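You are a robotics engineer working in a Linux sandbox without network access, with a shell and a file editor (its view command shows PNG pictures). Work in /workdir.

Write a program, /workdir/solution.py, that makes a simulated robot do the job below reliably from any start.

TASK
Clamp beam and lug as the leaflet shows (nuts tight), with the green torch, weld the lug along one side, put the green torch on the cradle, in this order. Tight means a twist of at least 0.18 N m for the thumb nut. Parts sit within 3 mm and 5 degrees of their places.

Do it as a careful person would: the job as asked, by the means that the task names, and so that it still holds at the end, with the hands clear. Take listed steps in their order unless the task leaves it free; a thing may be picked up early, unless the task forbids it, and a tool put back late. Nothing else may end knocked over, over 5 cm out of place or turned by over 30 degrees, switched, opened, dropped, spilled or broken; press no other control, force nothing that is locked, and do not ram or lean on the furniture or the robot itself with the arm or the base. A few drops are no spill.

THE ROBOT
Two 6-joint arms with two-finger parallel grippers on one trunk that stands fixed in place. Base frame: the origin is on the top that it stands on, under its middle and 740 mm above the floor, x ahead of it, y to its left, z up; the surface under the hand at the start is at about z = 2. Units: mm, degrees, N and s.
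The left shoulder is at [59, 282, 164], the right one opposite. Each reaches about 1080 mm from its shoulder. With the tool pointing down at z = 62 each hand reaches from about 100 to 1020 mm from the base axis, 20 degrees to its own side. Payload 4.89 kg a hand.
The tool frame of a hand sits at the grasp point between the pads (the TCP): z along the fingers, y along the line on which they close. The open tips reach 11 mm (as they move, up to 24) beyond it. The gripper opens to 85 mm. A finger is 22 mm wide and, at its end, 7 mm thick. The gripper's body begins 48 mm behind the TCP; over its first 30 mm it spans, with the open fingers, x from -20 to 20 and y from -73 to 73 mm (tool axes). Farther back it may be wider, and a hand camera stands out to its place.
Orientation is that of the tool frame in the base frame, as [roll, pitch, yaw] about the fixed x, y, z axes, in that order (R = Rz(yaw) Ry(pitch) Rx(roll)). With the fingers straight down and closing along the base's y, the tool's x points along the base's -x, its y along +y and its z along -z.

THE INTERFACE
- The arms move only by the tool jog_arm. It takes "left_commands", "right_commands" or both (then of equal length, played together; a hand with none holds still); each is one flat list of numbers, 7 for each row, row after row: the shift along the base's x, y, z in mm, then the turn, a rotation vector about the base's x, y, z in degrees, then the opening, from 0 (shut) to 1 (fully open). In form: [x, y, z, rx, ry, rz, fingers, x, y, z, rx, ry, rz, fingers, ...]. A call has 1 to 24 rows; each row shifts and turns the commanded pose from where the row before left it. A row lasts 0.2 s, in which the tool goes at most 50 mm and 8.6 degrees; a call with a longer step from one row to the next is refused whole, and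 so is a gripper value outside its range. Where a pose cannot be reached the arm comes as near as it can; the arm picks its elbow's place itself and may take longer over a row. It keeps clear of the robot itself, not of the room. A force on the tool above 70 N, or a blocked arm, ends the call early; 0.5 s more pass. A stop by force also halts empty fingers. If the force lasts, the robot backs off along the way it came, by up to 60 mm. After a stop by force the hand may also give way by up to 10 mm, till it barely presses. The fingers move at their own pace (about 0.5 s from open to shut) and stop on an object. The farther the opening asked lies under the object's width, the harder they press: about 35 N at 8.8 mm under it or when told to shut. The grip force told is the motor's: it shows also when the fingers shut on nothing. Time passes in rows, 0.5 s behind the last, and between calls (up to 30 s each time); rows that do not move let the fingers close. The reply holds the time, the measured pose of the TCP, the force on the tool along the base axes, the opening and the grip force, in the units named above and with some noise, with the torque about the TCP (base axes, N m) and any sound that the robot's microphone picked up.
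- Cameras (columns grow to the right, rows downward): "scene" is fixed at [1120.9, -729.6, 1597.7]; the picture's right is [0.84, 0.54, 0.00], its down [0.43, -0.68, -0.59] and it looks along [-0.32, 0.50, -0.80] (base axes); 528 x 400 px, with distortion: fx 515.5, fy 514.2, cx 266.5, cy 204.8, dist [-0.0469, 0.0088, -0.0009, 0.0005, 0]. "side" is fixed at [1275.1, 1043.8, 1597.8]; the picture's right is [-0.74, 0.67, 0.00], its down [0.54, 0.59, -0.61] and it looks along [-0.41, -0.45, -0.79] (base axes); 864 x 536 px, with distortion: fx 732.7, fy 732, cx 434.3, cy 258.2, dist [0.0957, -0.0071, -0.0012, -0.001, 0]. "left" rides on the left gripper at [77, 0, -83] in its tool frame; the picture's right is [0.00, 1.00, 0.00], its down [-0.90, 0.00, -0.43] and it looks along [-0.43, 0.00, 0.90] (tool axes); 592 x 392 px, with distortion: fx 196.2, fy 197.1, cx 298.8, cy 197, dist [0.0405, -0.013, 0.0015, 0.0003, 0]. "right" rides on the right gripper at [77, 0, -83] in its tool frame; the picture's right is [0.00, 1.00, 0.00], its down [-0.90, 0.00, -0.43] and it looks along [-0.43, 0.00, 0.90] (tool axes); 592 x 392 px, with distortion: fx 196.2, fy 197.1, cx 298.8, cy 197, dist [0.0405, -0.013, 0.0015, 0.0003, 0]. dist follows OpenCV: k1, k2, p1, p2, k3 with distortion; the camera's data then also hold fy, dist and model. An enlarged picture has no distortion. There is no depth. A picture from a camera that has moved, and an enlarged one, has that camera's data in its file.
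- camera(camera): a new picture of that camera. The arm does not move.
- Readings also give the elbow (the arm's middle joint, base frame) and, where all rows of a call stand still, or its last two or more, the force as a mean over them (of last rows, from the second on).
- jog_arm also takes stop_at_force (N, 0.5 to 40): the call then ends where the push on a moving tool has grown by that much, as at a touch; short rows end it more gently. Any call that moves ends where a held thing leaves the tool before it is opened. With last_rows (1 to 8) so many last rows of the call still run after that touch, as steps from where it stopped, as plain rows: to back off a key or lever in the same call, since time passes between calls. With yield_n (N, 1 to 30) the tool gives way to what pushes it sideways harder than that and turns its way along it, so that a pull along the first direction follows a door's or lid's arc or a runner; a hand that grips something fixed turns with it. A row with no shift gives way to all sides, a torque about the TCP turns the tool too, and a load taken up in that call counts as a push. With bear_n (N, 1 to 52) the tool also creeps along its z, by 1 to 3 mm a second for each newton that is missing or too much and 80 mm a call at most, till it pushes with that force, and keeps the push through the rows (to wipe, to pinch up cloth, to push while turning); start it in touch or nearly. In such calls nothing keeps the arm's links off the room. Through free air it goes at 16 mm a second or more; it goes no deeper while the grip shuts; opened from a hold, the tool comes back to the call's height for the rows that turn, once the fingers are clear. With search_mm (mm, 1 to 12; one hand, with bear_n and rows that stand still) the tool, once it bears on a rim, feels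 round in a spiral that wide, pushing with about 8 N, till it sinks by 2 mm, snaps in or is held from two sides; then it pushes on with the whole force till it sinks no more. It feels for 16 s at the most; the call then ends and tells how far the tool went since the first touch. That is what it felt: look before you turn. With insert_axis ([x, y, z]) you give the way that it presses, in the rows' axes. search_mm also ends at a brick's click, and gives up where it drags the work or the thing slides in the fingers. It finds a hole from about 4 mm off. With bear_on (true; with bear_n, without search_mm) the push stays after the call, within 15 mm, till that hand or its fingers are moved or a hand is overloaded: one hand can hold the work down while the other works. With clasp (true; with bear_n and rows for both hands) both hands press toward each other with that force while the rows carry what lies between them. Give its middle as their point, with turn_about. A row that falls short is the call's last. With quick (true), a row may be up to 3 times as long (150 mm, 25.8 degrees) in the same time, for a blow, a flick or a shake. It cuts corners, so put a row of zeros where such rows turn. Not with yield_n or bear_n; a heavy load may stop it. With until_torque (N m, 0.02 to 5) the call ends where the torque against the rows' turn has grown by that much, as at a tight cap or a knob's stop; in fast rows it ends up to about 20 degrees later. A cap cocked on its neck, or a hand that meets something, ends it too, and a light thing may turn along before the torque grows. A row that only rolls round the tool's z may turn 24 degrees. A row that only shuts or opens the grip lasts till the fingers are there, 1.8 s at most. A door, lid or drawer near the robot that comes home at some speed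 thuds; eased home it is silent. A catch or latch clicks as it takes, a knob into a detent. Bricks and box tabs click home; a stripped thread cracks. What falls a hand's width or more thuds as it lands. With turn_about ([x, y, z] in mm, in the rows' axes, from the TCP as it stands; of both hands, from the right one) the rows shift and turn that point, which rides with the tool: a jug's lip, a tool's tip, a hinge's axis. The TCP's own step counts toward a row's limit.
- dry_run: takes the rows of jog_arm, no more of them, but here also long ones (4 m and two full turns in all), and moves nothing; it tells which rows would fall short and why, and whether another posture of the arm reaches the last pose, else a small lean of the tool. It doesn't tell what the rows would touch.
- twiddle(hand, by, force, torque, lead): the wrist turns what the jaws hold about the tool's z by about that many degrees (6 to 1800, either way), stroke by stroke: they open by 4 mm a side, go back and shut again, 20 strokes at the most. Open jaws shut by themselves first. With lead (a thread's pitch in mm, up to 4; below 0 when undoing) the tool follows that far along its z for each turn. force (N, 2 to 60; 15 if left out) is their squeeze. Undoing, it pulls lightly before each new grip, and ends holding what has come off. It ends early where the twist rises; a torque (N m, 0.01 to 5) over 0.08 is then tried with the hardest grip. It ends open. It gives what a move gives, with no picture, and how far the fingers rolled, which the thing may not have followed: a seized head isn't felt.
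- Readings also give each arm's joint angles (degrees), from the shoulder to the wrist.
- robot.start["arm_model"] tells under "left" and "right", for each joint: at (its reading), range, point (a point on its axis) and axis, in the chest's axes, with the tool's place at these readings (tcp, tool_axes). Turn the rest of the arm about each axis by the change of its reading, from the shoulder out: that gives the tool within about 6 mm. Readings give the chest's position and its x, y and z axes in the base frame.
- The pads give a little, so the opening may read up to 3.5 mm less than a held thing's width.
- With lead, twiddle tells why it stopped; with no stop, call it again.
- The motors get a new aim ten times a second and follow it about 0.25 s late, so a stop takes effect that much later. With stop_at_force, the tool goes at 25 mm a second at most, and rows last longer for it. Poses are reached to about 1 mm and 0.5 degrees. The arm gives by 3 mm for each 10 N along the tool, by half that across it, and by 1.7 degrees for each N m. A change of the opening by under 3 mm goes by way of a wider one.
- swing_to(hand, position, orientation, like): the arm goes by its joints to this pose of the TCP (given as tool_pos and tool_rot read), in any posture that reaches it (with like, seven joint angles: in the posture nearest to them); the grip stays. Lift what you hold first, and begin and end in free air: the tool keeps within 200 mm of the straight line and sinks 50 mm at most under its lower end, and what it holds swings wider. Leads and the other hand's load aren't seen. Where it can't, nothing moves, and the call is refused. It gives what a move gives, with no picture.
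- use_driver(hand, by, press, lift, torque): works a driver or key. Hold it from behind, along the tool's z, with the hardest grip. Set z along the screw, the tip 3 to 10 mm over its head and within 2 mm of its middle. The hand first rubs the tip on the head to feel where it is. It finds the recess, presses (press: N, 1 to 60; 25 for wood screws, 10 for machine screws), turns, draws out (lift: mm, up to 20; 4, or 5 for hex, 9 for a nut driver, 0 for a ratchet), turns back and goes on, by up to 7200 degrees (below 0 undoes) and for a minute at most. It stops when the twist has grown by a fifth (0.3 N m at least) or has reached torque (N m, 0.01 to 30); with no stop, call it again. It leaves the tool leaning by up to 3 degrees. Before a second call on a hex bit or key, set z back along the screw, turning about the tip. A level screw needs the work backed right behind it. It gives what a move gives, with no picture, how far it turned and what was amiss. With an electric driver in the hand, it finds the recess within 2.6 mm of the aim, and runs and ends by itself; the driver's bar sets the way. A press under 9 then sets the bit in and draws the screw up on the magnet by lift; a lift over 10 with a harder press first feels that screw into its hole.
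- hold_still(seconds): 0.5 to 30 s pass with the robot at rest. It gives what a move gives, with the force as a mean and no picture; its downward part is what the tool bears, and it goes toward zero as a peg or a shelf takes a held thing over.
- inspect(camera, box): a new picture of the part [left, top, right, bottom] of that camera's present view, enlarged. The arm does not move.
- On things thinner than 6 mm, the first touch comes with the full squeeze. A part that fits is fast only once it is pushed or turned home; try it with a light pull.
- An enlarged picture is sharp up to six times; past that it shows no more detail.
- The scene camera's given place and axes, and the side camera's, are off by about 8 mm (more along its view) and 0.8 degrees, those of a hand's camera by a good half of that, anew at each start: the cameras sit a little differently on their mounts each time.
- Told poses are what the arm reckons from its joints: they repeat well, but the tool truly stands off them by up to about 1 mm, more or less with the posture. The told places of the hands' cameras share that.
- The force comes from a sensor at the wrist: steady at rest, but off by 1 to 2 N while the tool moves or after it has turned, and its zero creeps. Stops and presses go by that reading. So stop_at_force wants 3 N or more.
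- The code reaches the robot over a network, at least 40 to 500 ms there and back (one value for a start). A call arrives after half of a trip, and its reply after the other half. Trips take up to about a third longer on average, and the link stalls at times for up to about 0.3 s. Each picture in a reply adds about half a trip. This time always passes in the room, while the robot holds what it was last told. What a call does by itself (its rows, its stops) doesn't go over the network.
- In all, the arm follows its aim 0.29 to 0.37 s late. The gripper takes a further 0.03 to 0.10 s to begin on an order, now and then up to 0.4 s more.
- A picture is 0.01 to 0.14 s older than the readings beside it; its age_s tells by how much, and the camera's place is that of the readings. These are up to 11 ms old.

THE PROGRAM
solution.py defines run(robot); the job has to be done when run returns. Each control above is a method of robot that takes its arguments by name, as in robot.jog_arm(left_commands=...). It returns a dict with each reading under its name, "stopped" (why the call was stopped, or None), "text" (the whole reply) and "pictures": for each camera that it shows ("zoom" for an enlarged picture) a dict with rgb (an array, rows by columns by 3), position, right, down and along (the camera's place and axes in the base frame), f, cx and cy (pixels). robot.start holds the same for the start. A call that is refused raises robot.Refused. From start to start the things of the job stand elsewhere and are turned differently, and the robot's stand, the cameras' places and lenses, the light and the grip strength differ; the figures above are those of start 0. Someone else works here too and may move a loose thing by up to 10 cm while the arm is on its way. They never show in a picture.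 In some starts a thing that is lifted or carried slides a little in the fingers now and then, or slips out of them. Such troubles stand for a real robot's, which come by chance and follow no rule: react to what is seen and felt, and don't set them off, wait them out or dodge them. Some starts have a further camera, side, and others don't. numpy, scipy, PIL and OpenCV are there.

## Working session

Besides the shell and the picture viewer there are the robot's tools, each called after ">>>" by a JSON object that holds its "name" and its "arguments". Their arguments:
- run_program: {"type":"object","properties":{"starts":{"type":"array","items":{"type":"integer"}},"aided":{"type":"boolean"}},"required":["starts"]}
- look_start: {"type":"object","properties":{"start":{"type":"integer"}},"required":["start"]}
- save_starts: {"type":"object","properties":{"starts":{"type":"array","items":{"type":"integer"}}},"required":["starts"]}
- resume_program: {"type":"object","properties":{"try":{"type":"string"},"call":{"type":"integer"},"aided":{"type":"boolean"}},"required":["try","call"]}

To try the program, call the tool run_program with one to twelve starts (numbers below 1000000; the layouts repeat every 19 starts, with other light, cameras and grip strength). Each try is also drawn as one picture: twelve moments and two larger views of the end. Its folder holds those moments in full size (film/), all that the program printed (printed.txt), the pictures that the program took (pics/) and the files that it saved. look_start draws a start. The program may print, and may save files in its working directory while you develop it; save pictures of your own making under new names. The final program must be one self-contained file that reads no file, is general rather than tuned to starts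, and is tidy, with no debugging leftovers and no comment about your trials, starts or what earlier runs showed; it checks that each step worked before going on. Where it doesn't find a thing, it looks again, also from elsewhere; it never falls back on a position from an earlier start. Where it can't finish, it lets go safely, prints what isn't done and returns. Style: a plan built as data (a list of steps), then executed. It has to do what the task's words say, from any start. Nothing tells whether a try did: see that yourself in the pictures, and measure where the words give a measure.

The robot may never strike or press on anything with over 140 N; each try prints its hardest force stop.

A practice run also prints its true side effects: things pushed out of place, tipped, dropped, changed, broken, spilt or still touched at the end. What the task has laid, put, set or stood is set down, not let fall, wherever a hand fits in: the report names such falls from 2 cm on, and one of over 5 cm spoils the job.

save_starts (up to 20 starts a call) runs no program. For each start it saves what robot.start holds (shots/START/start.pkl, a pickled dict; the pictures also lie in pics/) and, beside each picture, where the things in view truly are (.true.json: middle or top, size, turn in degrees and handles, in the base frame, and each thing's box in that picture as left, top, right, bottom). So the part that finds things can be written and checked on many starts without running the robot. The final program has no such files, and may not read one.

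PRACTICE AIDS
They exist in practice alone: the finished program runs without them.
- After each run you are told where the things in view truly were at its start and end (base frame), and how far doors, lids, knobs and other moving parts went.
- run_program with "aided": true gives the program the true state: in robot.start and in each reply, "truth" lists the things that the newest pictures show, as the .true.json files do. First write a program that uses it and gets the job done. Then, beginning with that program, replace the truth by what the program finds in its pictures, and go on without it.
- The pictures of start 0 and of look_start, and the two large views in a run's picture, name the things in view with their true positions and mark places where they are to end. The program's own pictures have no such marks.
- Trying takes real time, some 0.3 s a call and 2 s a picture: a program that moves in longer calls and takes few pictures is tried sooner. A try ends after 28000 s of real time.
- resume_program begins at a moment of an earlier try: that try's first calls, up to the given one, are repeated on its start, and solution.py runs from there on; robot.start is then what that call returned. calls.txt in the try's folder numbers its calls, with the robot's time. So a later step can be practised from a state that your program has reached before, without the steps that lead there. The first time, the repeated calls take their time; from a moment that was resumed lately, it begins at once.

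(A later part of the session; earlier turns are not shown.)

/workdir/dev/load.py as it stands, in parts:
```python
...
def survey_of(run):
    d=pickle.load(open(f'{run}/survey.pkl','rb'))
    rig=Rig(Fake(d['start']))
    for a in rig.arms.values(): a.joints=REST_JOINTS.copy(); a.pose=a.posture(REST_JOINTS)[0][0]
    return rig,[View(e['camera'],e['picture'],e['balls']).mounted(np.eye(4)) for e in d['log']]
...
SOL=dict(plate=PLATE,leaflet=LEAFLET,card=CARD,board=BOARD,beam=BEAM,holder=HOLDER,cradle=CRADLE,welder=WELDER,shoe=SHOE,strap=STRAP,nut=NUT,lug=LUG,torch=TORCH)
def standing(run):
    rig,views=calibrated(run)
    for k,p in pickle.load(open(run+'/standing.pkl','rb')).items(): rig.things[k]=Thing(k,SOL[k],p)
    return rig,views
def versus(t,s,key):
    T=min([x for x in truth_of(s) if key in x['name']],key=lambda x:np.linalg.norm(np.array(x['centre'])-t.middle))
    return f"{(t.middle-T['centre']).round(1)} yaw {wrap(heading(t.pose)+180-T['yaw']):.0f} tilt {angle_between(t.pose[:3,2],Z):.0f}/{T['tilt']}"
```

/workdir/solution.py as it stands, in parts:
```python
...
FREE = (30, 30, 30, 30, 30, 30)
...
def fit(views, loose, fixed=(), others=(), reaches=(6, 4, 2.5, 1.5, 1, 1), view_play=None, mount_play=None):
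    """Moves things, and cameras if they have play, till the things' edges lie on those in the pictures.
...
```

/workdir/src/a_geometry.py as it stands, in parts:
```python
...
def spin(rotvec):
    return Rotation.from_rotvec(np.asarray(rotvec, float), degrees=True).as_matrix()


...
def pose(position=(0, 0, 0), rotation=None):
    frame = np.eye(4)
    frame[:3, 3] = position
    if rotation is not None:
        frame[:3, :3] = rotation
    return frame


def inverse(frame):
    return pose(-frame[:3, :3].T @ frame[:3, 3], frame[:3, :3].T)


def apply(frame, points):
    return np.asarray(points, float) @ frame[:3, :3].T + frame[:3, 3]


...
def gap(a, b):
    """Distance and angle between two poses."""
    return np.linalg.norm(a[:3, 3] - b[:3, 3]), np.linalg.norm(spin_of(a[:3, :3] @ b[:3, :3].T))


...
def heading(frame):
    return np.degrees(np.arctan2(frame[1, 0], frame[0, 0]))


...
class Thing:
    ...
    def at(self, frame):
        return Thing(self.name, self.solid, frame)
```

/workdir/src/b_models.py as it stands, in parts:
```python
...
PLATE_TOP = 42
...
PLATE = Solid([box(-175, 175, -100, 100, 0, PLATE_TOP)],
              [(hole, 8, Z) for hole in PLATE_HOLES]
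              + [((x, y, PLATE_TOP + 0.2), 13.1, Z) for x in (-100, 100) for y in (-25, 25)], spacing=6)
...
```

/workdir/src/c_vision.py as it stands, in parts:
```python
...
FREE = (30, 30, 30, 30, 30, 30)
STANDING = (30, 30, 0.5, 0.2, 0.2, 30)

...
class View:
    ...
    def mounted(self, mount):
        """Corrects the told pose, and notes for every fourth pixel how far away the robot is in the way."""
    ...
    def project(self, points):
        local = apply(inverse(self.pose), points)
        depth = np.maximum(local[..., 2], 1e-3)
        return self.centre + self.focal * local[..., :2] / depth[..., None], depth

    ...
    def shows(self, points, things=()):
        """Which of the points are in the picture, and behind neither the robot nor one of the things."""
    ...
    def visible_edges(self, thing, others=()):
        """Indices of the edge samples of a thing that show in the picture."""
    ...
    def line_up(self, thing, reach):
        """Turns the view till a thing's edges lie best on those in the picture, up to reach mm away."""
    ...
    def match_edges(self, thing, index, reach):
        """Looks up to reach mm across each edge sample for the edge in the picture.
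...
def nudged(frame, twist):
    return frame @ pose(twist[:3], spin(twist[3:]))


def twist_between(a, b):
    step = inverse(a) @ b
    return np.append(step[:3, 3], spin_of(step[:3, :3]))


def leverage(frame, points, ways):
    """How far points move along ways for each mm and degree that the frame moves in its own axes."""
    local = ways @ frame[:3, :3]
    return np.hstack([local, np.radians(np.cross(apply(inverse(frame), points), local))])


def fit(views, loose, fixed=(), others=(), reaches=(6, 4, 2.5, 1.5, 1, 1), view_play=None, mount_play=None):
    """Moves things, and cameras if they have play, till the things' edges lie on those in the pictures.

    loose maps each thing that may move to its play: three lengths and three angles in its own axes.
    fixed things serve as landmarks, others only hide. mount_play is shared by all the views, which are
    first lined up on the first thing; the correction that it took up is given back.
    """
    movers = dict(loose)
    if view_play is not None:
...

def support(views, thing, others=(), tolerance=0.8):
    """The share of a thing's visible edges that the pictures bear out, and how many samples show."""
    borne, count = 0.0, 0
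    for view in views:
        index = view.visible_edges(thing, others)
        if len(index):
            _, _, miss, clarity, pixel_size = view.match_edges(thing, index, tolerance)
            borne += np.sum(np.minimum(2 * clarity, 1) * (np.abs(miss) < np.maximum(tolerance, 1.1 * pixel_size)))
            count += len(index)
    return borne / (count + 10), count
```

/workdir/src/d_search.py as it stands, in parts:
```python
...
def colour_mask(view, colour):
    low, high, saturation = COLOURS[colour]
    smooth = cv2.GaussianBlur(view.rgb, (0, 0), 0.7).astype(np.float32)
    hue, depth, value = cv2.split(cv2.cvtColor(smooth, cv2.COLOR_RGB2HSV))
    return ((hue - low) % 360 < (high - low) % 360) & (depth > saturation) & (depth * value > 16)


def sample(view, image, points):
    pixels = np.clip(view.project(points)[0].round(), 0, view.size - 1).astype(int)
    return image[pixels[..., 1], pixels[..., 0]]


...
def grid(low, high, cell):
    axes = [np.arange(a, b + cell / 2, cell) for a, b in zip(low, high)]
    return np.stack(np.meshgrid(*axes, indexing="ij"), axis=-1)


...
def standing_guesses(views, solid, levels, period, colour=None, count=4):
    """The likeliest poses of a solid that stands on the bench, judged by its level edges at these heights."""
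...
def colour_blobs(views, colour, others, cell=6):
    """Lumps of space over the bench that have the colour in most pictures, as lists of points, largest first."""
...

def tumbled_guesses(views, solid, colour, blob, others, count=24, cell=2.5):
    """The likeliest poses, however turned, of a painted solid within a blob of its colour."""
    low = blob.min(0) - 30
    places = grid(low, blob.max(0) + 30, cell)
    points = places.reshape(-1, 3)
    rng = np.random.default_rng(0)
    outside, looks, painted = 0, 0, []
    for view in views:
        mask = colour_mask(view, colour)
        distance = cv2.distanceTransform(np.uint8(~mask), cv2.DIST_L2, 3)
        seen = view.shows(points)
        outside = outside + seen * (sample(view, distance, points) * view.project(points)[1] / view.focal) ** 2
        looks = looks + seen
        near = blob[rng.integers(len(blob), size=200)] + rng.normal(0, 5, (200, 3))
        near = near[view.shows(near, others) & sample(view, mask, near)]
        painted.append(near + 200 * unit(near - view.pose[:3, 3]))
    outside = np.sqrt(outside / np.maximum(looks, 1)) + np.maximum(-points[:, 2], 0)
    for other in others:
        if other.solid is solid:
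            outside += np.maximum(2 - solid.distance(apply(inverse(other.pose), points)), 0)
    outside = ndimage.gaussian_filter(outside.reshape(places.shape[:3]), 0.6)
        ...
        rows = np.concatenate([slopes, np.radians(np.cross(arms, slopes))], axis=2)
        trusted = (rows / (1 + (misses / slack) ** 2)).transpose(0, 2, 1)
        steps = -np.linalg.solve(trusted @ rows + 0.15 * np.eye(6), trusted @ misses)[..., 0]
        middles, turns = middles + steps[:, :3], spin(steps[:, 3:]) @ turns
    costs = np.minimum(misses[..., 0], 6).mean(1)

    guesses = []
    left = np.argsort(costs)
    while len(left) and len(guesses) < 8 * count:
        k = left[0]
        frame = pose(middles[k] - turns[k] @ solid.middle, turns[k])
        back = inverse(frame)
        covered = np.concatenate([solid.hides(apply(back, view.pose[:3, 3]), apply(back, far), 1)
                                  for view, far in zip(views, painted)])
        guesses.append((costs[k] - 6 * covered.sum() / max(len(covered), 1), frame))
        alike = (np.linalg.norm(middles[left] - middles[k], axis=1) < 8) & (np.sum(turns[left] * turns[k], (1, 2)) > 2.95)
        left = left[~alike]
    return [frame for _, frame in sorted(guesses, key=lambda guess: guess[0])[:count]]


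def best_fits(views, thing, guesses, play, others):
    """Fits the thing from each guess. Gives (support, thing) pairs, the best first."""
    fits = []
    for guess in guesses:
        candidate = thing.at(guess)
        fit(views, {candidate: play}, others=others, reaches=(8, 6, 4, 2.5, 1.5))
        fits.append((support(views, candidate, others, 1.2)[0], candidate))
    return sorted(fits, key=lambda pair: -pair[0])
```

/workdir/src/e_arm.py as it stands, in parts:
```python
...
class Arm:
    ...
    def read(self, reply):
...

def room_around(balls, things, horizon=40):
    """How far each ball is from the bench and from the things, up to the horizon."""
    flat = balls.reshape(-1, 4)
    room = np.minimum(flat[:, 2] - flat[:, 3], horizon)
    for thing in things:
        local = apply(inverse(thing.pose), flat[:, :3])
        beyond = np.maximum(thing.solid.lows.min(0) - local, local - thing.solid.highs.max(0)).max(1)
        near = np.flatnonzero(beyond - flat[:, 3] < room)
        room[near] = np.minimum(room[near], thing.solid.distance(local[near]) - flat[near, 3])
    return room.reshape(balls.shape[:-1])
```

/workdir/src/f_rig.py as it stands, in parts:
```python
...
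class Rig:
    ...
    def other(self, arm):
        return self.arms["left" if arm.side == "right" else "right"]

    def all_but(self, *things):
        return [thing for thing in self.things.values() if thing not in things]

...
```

```bash
cd /workdir && python - <<'E'
s=open('src/d_search.py').read()
s=s.replace('''        outside = outside + seen * (sample(view, distance, points) * view.project(points)[1] / view.focal) ** 2
''','''        away = sample(view, np.minimum(distance, 999), points) * view.project(points)[1] / view.focal
        outside = outside + seen * np.minimum(away, 50) ** 2
''')
s=s.replace("        seen = view.shows(points)\n        away","        seen = view.shows(points, [other for other in others if other.solid is not solid])\n        away")
s=s.replace("others, count=24, cell=2.5)","others, count=100, cell=3)").replace("len(guesses) < 8 * count","len(guesses) < count").replace("guess[0])[:count]]","guess[0])]")
a=s.index('def best_fits')
s=s[:a]+'''def best_fit(views, thing, guesses, play, others, enough=1.0):
    """Fits the thing from one guess after another. Gives the best support and the pose that has it."""
    best = 0, thing.pose
    for guess in guesses:
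        candidate = thing.at(guess)
        fit(views, {candidate: play}, others=others, reaches=(8, 6, 4, 2.5))
        if support(views, candidate, others, 2)[0] > 0.3:
            fit(views, {candidate: play}, others=others, reaches=(4, 2.5, 1.5, 1.5))
        score = support(views, candidate, others, 1.2)[0]
        if score > best[0]:
            best = score, candidate.pose
        if score >= enough:
            break
    return best
'''
open('src/d_search.py','w').write(s)
E
cat > /tmp/b.py <<'E'
exec(open('/workdir/dev/load.py').read())
for run in sorted(glob.glob('runs/007*'))[int(sys.argv[1])::2]:
    rig,views=standing(run); s=int(run[-2:]); t=time.time()
    for name,c in (('shoe','blue'),('strap','yellow')):
      for k in (0,1):
        t=time.time(); O=rig.all_but(); B=[b for b in colour_blobs(views,c,O)[:2] if len(b)>100]
        R=[]; n=[0]
        def counted(g):
            for x in g: n[0]+=1; yield x
        sc,p=best_fit(views,Thing(name,SOL[name],None),counted(x for b in B for x in tumbled_guesses(views,SOL[name],c,b,O)),FREE,O,0.58)
        rig.things[name+str(k)]=b=Thing(name,SOL[name],p)
        print(s,name,n,round(time.time()-t,1),round(sc,2),versus(b,s,name))
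    pickle.dump({k:v.pose for k,v in rig.things.items()},open(run+'/parts.pkl','wb'))
E
export OMP_NUM_THREADS=1 OPENBLAS_NUM_THREADS=1; python /tmp/b.py 0 > /tmp/o0 & python /tmp/b.py 1 > /tmp/o1; wait; cat /tmp/o0 /tmp/o1
```

```text
19 shoe [1] 9.2 0.6 [-1.2  1.4 -2.2] yaw -163 tilt 90/90
19 shoe [1] 4.0 0.65 [-0.2  0.4 -0.7] yaw -156 tilt 90/90
19 strap [91] 13.2 0.64 [-0.5  0.9 -3.2] yaw -0 tilt 23/23
19 strap [90] 13.6 0.7 [-0.7  1.  -3.3] yaw -1 tilt 24/23
21 shoe [1] 5.3 0.71 [-0.6 -0.7 -0.9] yaw 0 tilt 3/3
21 shoe [1] 2.8 0.68 [-0.9 -0.3 -1.7] yaw 37 tilt 90/90
21 strap [1] 4.5 0.7 [-1.4 -0.1 -0.8] yaw 0 tilt 10/10
21 strap [1] 3.1 0.7 [-0.8  0.1 -1.1] yaw 1 tilt 9/10
23 shoe [1] 3.4 0.63 [ 0.   0.8 -1.1] yaw 0 tilt 4/4
23 shoe [1] 3.4 0.64 [ 1.2 -0.8 -0.8] yaw 0 tilt 1/0
23 strap [1] 6.3 0.66 [-0.5 -0.7 -0.7] yaw 1 tilt 9/10
23 strap [1] 5.8 0.59 [ 0.1 -1.  -1.2] yaw -0 tilt 10/10
26 shoe [1] 6.2 0.64 [ 0.  -1.1  0.8] yaw -20 tilt 90/90
26 shoe [1] 3.3 0.7 [-0.4 -0.9  1. ] yaw -0 tilt 0/0
26 strap [1] 4.2 0.72 [-0.5 -1.1  0.3] yaw 0 tilt 10/10
26 strap [1] 5.0 0.66 [-0.3 -0.9  1.2] yaw -0 tilt 1/1
29 shoe [1] 3.3 0.69 [-0.9 -0.3 -0.4] yaw -0 tilt 0/0
29 shoe [82] 11.1 0.71 [-0.9 -0.3 -0.5] yaw -0 tilt 0/0
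29 strap [1] 6.6 0.69 [-1.4  0.3 -0.3] yaw 0 tilt 10/10
29 strap [1] 5.0 0.71 [-1.9  0.6 -0.3] yaw -0 tilt 10/10
32 shoe [1] 2.7 0.66 [ 0.5 -0.4 -1.3] yaw -93 tilt 90/90
32 shoe [1] 2.3 0.65 [ 0.7 -0.5 -1.5] yaw -168 tilt 90/90
32 strap [1] 4.7 0.68 [ 0.1 -0.8 -1.2] yaw -0 tilt 10/10
32 strap [1] 2.7 0.66 [-0.  -0.7 -1.6] yaw -0 tilt 10/10
20 shoe [37] 7.7 0.68 [ 0.3 -0.4 -0.5] yaw -0 tilt 4/4
20 shoe [1] 3.4 0.66 [ 0.1  0.2 -0.1] yaw 1 tilt 20/20
20 strap [1] 3.8 0.69 [-0.4 -0.8 -0.7] yaw -0 tilt 0/0
20 strap [1] 4.9 0.66 [-0.5 -0.9 -0.7] yaw 0 tilt 10/10
22 shoe [1] 2.8 0.7 [-0.4 -0.1  0. ] yaw -1 tilt 91/92
22 shoe [2] 3.1 0.72 [-0.1 -0.  -0.1] yaw -0 tilt 0/0
22 strap [1] 5.4 0.75 [-0.2 -0.4 -0.7] yaw 0 tilt 10/10
22 strap [1] 3.7 0.71 [-0.3 -0.3 -0.1] yaw -1 tilt 0/0
24 shoe [1] 2.9 0.73 [-0.1 -0.6  3.1] yaw -0 tilt 4/4
24 shoe [1] 7.2 0.64 [ 0.2 -1.3  1.9] yaw -132 tilt 90/90
24 strap [1] 4.6 0.71 [ 0.7 -1.   2. ] yaw 0 tilt 4/4
24 strap [1] 3.0 0.69 [ 0.2 -1.1  2.5] yaw 0 tilt 0/0
27 shoe [1] 3.1 0.7 [ 1.  -0.4 -0.6] yaw 107 tilt 90/90
27 shoe [1] 2.6 0.65 [ 1.2 -1.2 -0.7] yaw -105 tilt 90/90
27 strap [1] 5.4 0.67 [-0.2 -1.2 -2. ] yaw 1 tilt 10/10
27 strap [1] 3.2 0.68 [ 0.7 -1.5 -0.4] yaw -0 tilt 101/102
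31 shoe [1] 3.7 0.68 [-0.3  0.5 -0.8] yaw 137 tilt 90/90
31 shoe [1] 3.3 0.7 [ 0.5 -0.6 -1.2] yaw -109 tilt 90/90
31 strap [2] 13.0 0.72 [-0.6 -0.2 -1.2] yaw 0 tilt 10/10
31 strap [2] 12.5 0.75 [-0.1 -0.3 -1. ] yaw -0 tilt 10/10
33 shoe [81] 11.1 0.62 [-0.3  0.   2.1] yaw 0 tilt 2/3
33 shoe [2] 4.0 0.62 [ 0.1 -0.6  1.3] yaw -0 tilt 75/75
33 strap [1] 6.4 0.64 [-0.  -0.1  0.3] yaw 0 tilt 9/10
33 strap [1] 4.7 0.66 [ 0.1 -0.7  0.7] yaw -0 tilt 0/0
```

```bash
cd /workdir && python - <<'E'
s=open('src/d_search.py').read()
a=s.index('def tumbled_guesses'); b=s.index('def best_fit')
s=s[:a]+'''def stray_table(views, colour, places, others):
    """How far each place of a grid lies outside the colour's outlines or inside other things, with its slope."""
    points = places.reshape(-1, 3)
    squares, looks = 0, 0
    for view in views:
        distance = cv2.distanceTransform(np.uint8(~colour_mask(view, colour)), cv2.DIST_L2, 3)
        away = sample(view, np.minimum(distance, 999), points) * view.project(points)[1] / view.focal
        seen = view.shows(points)
        close = seen & (away > 0) & (away < 25)
        seen[close] = view.shows(points[close], others)
        squares, looks = squares + seen * np.minimum(away, 50) ** 2, looks + seen
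    stray = np.sqrt(squares / np.maximum(looks, 1)) - room_around(np.pad(points, ((0, 0), (0, 1))), others, 0)
    stray = ndimage.gaussian_filter(stray.reshape(places.shape[:3]), 0.6)
    return np.stack([stray, *np.gradient(stray, points[1, 2] - points[0, 2])], axis=-1)


def tumbled_guesses(views, solid, colour, blob, others, count=100, cell=3):
    """The likeliest poses, however turned, of a painted solid within a blob of its colour."""
    rng = np.random.default_rng(len(blob))
    low = blob.min(0) - 25
    table = stray_table(views, colour, grid(low, blob.max(0) + 25, cell), others)
    probes = np.vstack([piece for piece in solid.pieces if len(piece) <= 16]) - solid.middle
    on_a_face = spin(rng.uniform(0, 360, (1200, 1)) * Z) @ np.tile(Rotation.create_group("O").as_matrix(), (50, 1, 1))
    turns = np.vstack([on_a_face, Rotation.from_quat(rng.normal(size=(1500, 4))).as_matrix()])
    middles = blob[rng.integers(len(blob), size=len(turns))]
    for slack in np.geomspace(20, 3, 22):
        arms = probes @ turns.transpose(0, 2, 1)
        cells = np.clip(((middles[:, None] + arms - low) / cell).round().astype(int), 0, np.array(table.shape[:3]) - 1)
        found = table[cells[..., 0], cells[..., 1], cells[..., 2]]
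        misses, slopes = found[..., :1], found[..., 1:]
        rows = np.concatenate([slopes, np.radians(np.cross(arms, slopes))], axis=2)
        trusted = (rows / (1 + (misses / slack) ** 2)).transpose(0, 2, 1)
        steps = -np.linalg.solve(trusted @ rows + 0.15 * np.eye(6), trusted @ misses)[..., 0]
        middles, turns = middles + steps[:, :3], spin(steps[:, 3:]) @ turns
    costs = np.minimum(misses[..., 0], 6).mean(1) - 0.5 * (np.abs(turns[:, 2]).max(1) > 0.97)

    guesses = []
    left = np.argsort(costs)
    while len(left) and len(guesses) < 3 * count:
        k = left[0]
        frame = pose(middles[k] - turns[k] @ solid.middle, turns[k])
        filled = np.mean(solid.distance(apply(inverse(frame), blob)) < 4)
        guesses.append((costs[k] - 6 * filled, frame))
        alike = (np.linalg.norm(middles[left] - middles[k], axis=1) < 8) & (np.sum(turns[left] * turns[k], (1, 2)) > 2.95)
        left = left[~alike]
    return [frame for _, frame in sorted(guesses, key=lambda guess: guess[0])[:count]]


'''+s[b:]
s=s.replace('''        if score > best[0]:
            best = score, candidate.pose
        if score >= enough:
''','''        known = any(np.linalg.norm(other.middle - candidate.middle) < 12 for other in others if other.solid is thing.solid)
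        if score > best[0] and not known:
            best = score, candidate.pose
        if best[0] >= enough:
''')
open('src/d_search.py','w').write(s)
# room_around moves to geometry
s=open('src/e_arm.py').read(); a=s.index('\n\ndef room_around'); r=s[a:]; open('src/e_arm.py','w').write(s[:a])
open('src/a_geometry.py','a').write(r)
s=open('src/c_vision.py').read()
a=s.index('def fit('); b=s.index('def support')
s=s[:a]+'''def fit(views, loose, fixed=(), others=(), reaches=(6, 4, 2.5, 1.5, 1, 1), view_play=None, mount_plays=None):
    """Moves things, and cameras if they have play, till the things' edges lie on those in the pictures.

    loose maps each thing that may move to its play: three lengths and three angles in its own axes.
    fixed things serve as landmarks, others only hide. mount_plays gives each camera a play that its views
    share; they are then first lined up on the first thing. Gives the correction of each such mount.
    """
    mounts = {camera: Thing(camera, None, np.eye(4)) for camera in mount_plays or ()}
    movers = {**loose, **{mount: mount_plays[camera] for camera, mount in mounts.items()}}
    if view_play is not None:
        movers.update({view: view_play for view in views})
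    column = {mover: slice(6 * k, 6 * k + 6) for k, mover in enumerate(movers)}
    expected = {mover: mover.pose for mover in movers}
    stiffness = 1 / np.concatenate([np.asarray(play, float) for play in movers.values()]) ** 2
    shown = [*loose, *fixed]
    blockers = list(dict.fromkeys([*shown, *others]))
    remounted = [view for view in views if view.camera in mounts]
    for view in remounted:
        view.line_up(shown[0], 5 * mount_plays[view.camera][2])
    for reach in reaches:
        rows, misses, weights, scales = [], [], [], []
        for view, thing in itertools.product(views, shown):
            index = view.visible_edges(thing, blockers)
            if len(index) < 4:
                continue
            points, ways, miss, clarity, pixel_size = view.match_edges(thing, index, reach)
            row = np.zeros((len(index), len(stiffness)))
            for mover, sign in ((thing, 1), (view, -1), (mounts.get(view.camera), -1)):
                if mover in column:
                    row[:, column[mover]] = sign * leverage((thing if sign > 0 else view).pose, points, ways)
            rows.append(row)
            misses.append(miss)
            weights.append(clarity ** 2 / (0.3 ** 2 + pixel_size ** 2))
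            scales.append(np.maximum(0.3 * reach, 0.7 * pixel_size))
        if not rows:
            break
        rows, misses, weights, scales = map(np.concatenate, (rows, misses, weights, scales))
        strain = np.concatenate([twist_between(expected[mover], mover.pose) for mover in movers])
        step = np.zeros(len(stiffness))
        for slack in (3, 2, 1.4, 1, 1):
            trust = weights / (1 + ((misses - rows @ step) / (slack * scales)) ** 2) ** 2
            step = np.linalg.solve((rows.T * trust) @ rows + np.diag(stiffness),
                                   rows.T @ (trust * misses) - stiffness * strain)
        for mover in movers:
            mover.pose = nudged(mover.pose, step[column[mover]])
        for view in remounted:
            shared = step[column[mounts[view.camera]]]
            view.pose, expected[view] = nudged(view.pose, shared), nudged(expected[view], shared)
    return {camera: mount.pose for camera, mount in mounts.items()}


'''+s[b:]
s=s.replace("STANDING = (30, 30, 0.5, 0.2, 0.2, 30)","STANDING = (30, 30, 0.01, 0.01, 0.01, 30)")
open('src/c_vision.py','w').write(s)
E
cat > /tmp/a.py <<'E'
exec(open('/workdir/dev/load.py').read())
HAND_MOUNT_PLAY, FIXED_MOUNT_PLAY = np.array([5, 5, 6, 0.6, 0.6, 0.6]), np.array([8, 8, 18, 0.9, 0.9, 0.9])
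def calibrate(rig, views, things, share):
    plays={camera: share*(HAND_MOUNT_PLAY if camera in rig.arms else FIXED_MOUNT_PLAY) for camera in rig.mounts}
    for camera,c in fit(views,{t:STANDING for t in things},others=rig.all_but(),reaches=(6, 5, 4, 3, 2, 1.5, 1, 1), view_play=(0.3, 0.3, 0.3, 0.04, 0.04, 0.04), mount_plays=plays).items():
        rig.mounts[camera]=rig.mounts[camera]@c
    for v in views: v.mounted(rig.mounts[v.camera])
for run in sorted(glob.glob('runs/007*'))[int(sys.argv[1])::2]:
    rig,views=survey_of(run); t=time.time()
    own=[v for v in views if v.camera=='left'][:1]
    plate=rig.things['plate']=Thing('plate',PLATE,standing_guesses(own,PLATE,[PLATE_TOP],180)[0])
    calibrate(rig,views,[plate],1); p1=plate.pose; m1=dict(rig.mounts)
    for k,p in pickle.load(open(run+'/standing.pkl','rb')).items():
        if k!='plate': rig.things[k]=Thing(k,SOL[k],pose([*p[:2,3],0],spin(heading(p)*Z)))
    calibrate(rig,views,[rig.things[k] for k in ('plate','board','beam')],0.3)
    print(run[-2:],round(time.time()-t,1),p1[:3,3],plate.pose[:3,3],round(heading(plate.pose),2),rig.things['board'].pose[:3,3],np.array([gap(m1[c],rig.mounts[c])[0] for c in m1]),round(support(views,plate,rig.all_but())[0],2))
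    pickle.dump((rig.mounts,plate.pose),open(run+'/cal.pkl','wb'))
    pickle.dump({k:v.pose for k,v in rig.things.items()},open(run+'/standing.pkl','wb'))
E
cat > dev/par.sh <<'E'
export OMP_NUM_THREADS=1 OPENBLAS_NUM_THREADS=1; python $1 0 $2 > /tmp/o0 & python $1 1 $2 > /tmp/o1; wait; cat /tmp/o0 /tmp/o1
E
sh dev/par.sh /tmp/a.py; sh dev/par.sh /tmp/b.py | cut -d y -f1 | paste - - 
```

```text
19 3.0 [489.53 250.74  -0.  ] [489.55 251.3    0.  ] 89.85 [543.76 -73.8   -0.  ] [2.17 0.67 1.33 1.65] 0.87
21 3.6 [488.9  150.15  -0.  ] [488.93 150.14  -0.  ] 90.11 [ 544.58 -174.99   -0.  ] [1.46 0.46 0.4  2.11] 0.95
23 3.6 [489.2  149.57  -0.  ] [489.29 149.65  -0.  ] 90.02 [ 544.58 -175.54    0.  ] [2.2  0.64 0.5  1.93] 0.96
26 2.9 [489.53 199.5   -0.  ] [489.7 199.6  -0. ] 90.01 [ 544.74 -125.55   -0.  ] [0.52 0.73 0.36 1.08] 0.94
29 3.7 [489.09 250.43  -0.  ] [489.25 250.69   0.  ] 90.02 [544.41 -74.38  -0.  ] [2.22 0.76 1.18 1.09] 0.92
32 4.1 [489.37 199.24  -0.  ] [489.55 199.38  -0.  ] 90.01 [ 544.63 -125.83    0.  ] [0.69 1.02 0.13 1.23] 0.95
20 3.4 [489.6  249.79  -0.  ] [489.6  249.63   0.  ] 89.99 [544.57 -75.69  -0.  ] [0.98 0.39 0.24 0.26] 0.95
22 3.9 [489.63 250.01  -0.  ] [489.74 250.17  -0.  ] 90.03 [544.94 -75.    -0.  ] [1.11 0.56 0.14 1.74] 0.96
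24 4.0 [490.14 249.23  -0.  ] [490.26 249.5   -0.  ] 89.98 [545.24 -75.71   0.  ] [3.05 0.41 0.45 1.6 ] 0.97
27 3.9 [490.53 248.87  -0.  ] [490.6  249.23  -0.  ] 90.04 [545.91 -76.04   0.  ] [0.96 0.84 0.33 0.87] 0.96
31 2.8 [489.47 149.84  -0.  ] [489.55 149.84  -0.  ] 90.04 [ 544.82 -175.45    0.  ] [0.34 0.58 0.19 0.75] 0.97
33 3.1 [489.75 249.99  -0.  ] [489.85 250.11  -0.  ] 89.86 [543.93 -75.14   0.  ] [3.34 0.57 0.76 1.63] 0.96
19 shoe [1] 3.7 0.65 [-1.3  2.4  0.3] 	19 shoe [1] 2.6 0.65 [-1.   0.9  0.5] 
19 strap [1] 2.5 0.66 [-1.3  1.5  0. ] 	19 strap [1] 2.3 0.67 [-1.5  1.4 -0. ] 
21 shoe [1] 2.9 0.71 [-0.2 -0.7  0.5] 	21 shoe [1] 2.7 0.67 [-0.9  0.1  0. ] 
21 strap [1] 3.4 0.71 [-1.1 -0.3  0.3] 	21 strap [1] 2.4 0.71 [-0.5 -0.   0.5] 
23 shoe [1] 2.4 0.67 [-0.8  0.3  0.2] 	23 shoe [1] 2.2 0.67 [-0.3 -0.9  0.1] 
23 strap [1] 3.2 0.7 [-0.8 -0.1  0.6] 	23 strap [1] 2.7 0.65 [-0.6 -0.3  0.1] 
26 shoe [1] 2.9 0.65 [ 0.1 -0.8  0.4] 	26 shoe [1] 2.3 0.74 [-0.1 -0.6  0.4] 
26 strap [1] 2.9 0.72 [-0.3 -0.9  0.2] 	26 strap [1] 2.9 0.67 [-0.2 -0.7  0.7] 
29 shoe [1] 2.3 0.75 [-0.3  0.4  0.6] 	29 shoe [1] 2.3 0.61 [-0.4  0.2  0.2] 
29 strap [1] 3.5 0.72 [-0.8  0.7  0.3] 	29 strap [1] 2.8 0.73 [-1.3  0.7  0.3] 
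32 shoe [1] 2.3 0.67 [ 0.3 -0.7  0.4] 	32 shoe [1] 2.2 0.65 [-0.  -0.6  0.3] 
32 strap [1] 3.3 0.69 [-0.3 -0.5  0.2] 	32 strap [1] 2.3 0.67 [-0.6 -0.9  0.2] 
20 shoe [1] 3.4 0.72 [-0.2 -0.7  0.5] 	20 shoe [1] 3.7 0.7 [-0.3 -0.4  0.9] 
20 strap [1] 2.7 0.72 [-0.5 -1.2  0.3] 	20 strap [1] 3.1 0.65 [-0.9 -1.3  0.1] 
22 shoe [1] 2.6 0.7 [-0.2  0.1  0.4] 	22 shoe [1] 2.4 0.73 [0.1 0.1 0.3] 
22 strap [1] 3.7 0.75 [-0.1 -0.   0.1] 	22 strap [1] 3.3 0.72 [-0.2  0.   0.4] 
24 shoe [1] 3.6 0.74 [ 0.2 -0.5  1. ] 	24 shoe [1] 4.8 0.65 [ 0.4 -0.8  0.6] 
24 strap [1] 3.8 0.72 [ 0.9 -0.7  0.4] 	24 strap [1] 3.1 0.71 [ 0.5 -1.1  0.7] 
27 shoe [1] 2.3 0.71 [ 0.7 -0.5  0.6] 	27 shoe [1] 2.1 0.64 [ 0.8 -1.5  0.6] 
27 strap [1] 3.1 0.67 [ 0.2 -1.1  0.1] 	27 strap [1] 2.5 0.68 [ 0.5 -1.6  1. ] 
31 shoe [1] 2.1 0.71 [-0.4 -0.7  0.3] 	31 shoe [1] 2.0 0.68 [-0.6  0.2  0.5] 
31 strap [1] 7.4 0.75 [-0.5 -0.2  0.3] 	31 strap [1] 7.4 0.75 [-0.8 -0.2  0.1] 
33 shoe [16] 4.9 0.66 [-1.2 -0.6  0.7] 	33 shoe [3] 4.1 0.66 [-0.7 -0.5  0.7] 
33 strap [1] 3.6 0.68 [-0.6  0.5  0.3] 	33 strap [1] 3.0 0.69 [-0.6 -0.5  0.2] 
```

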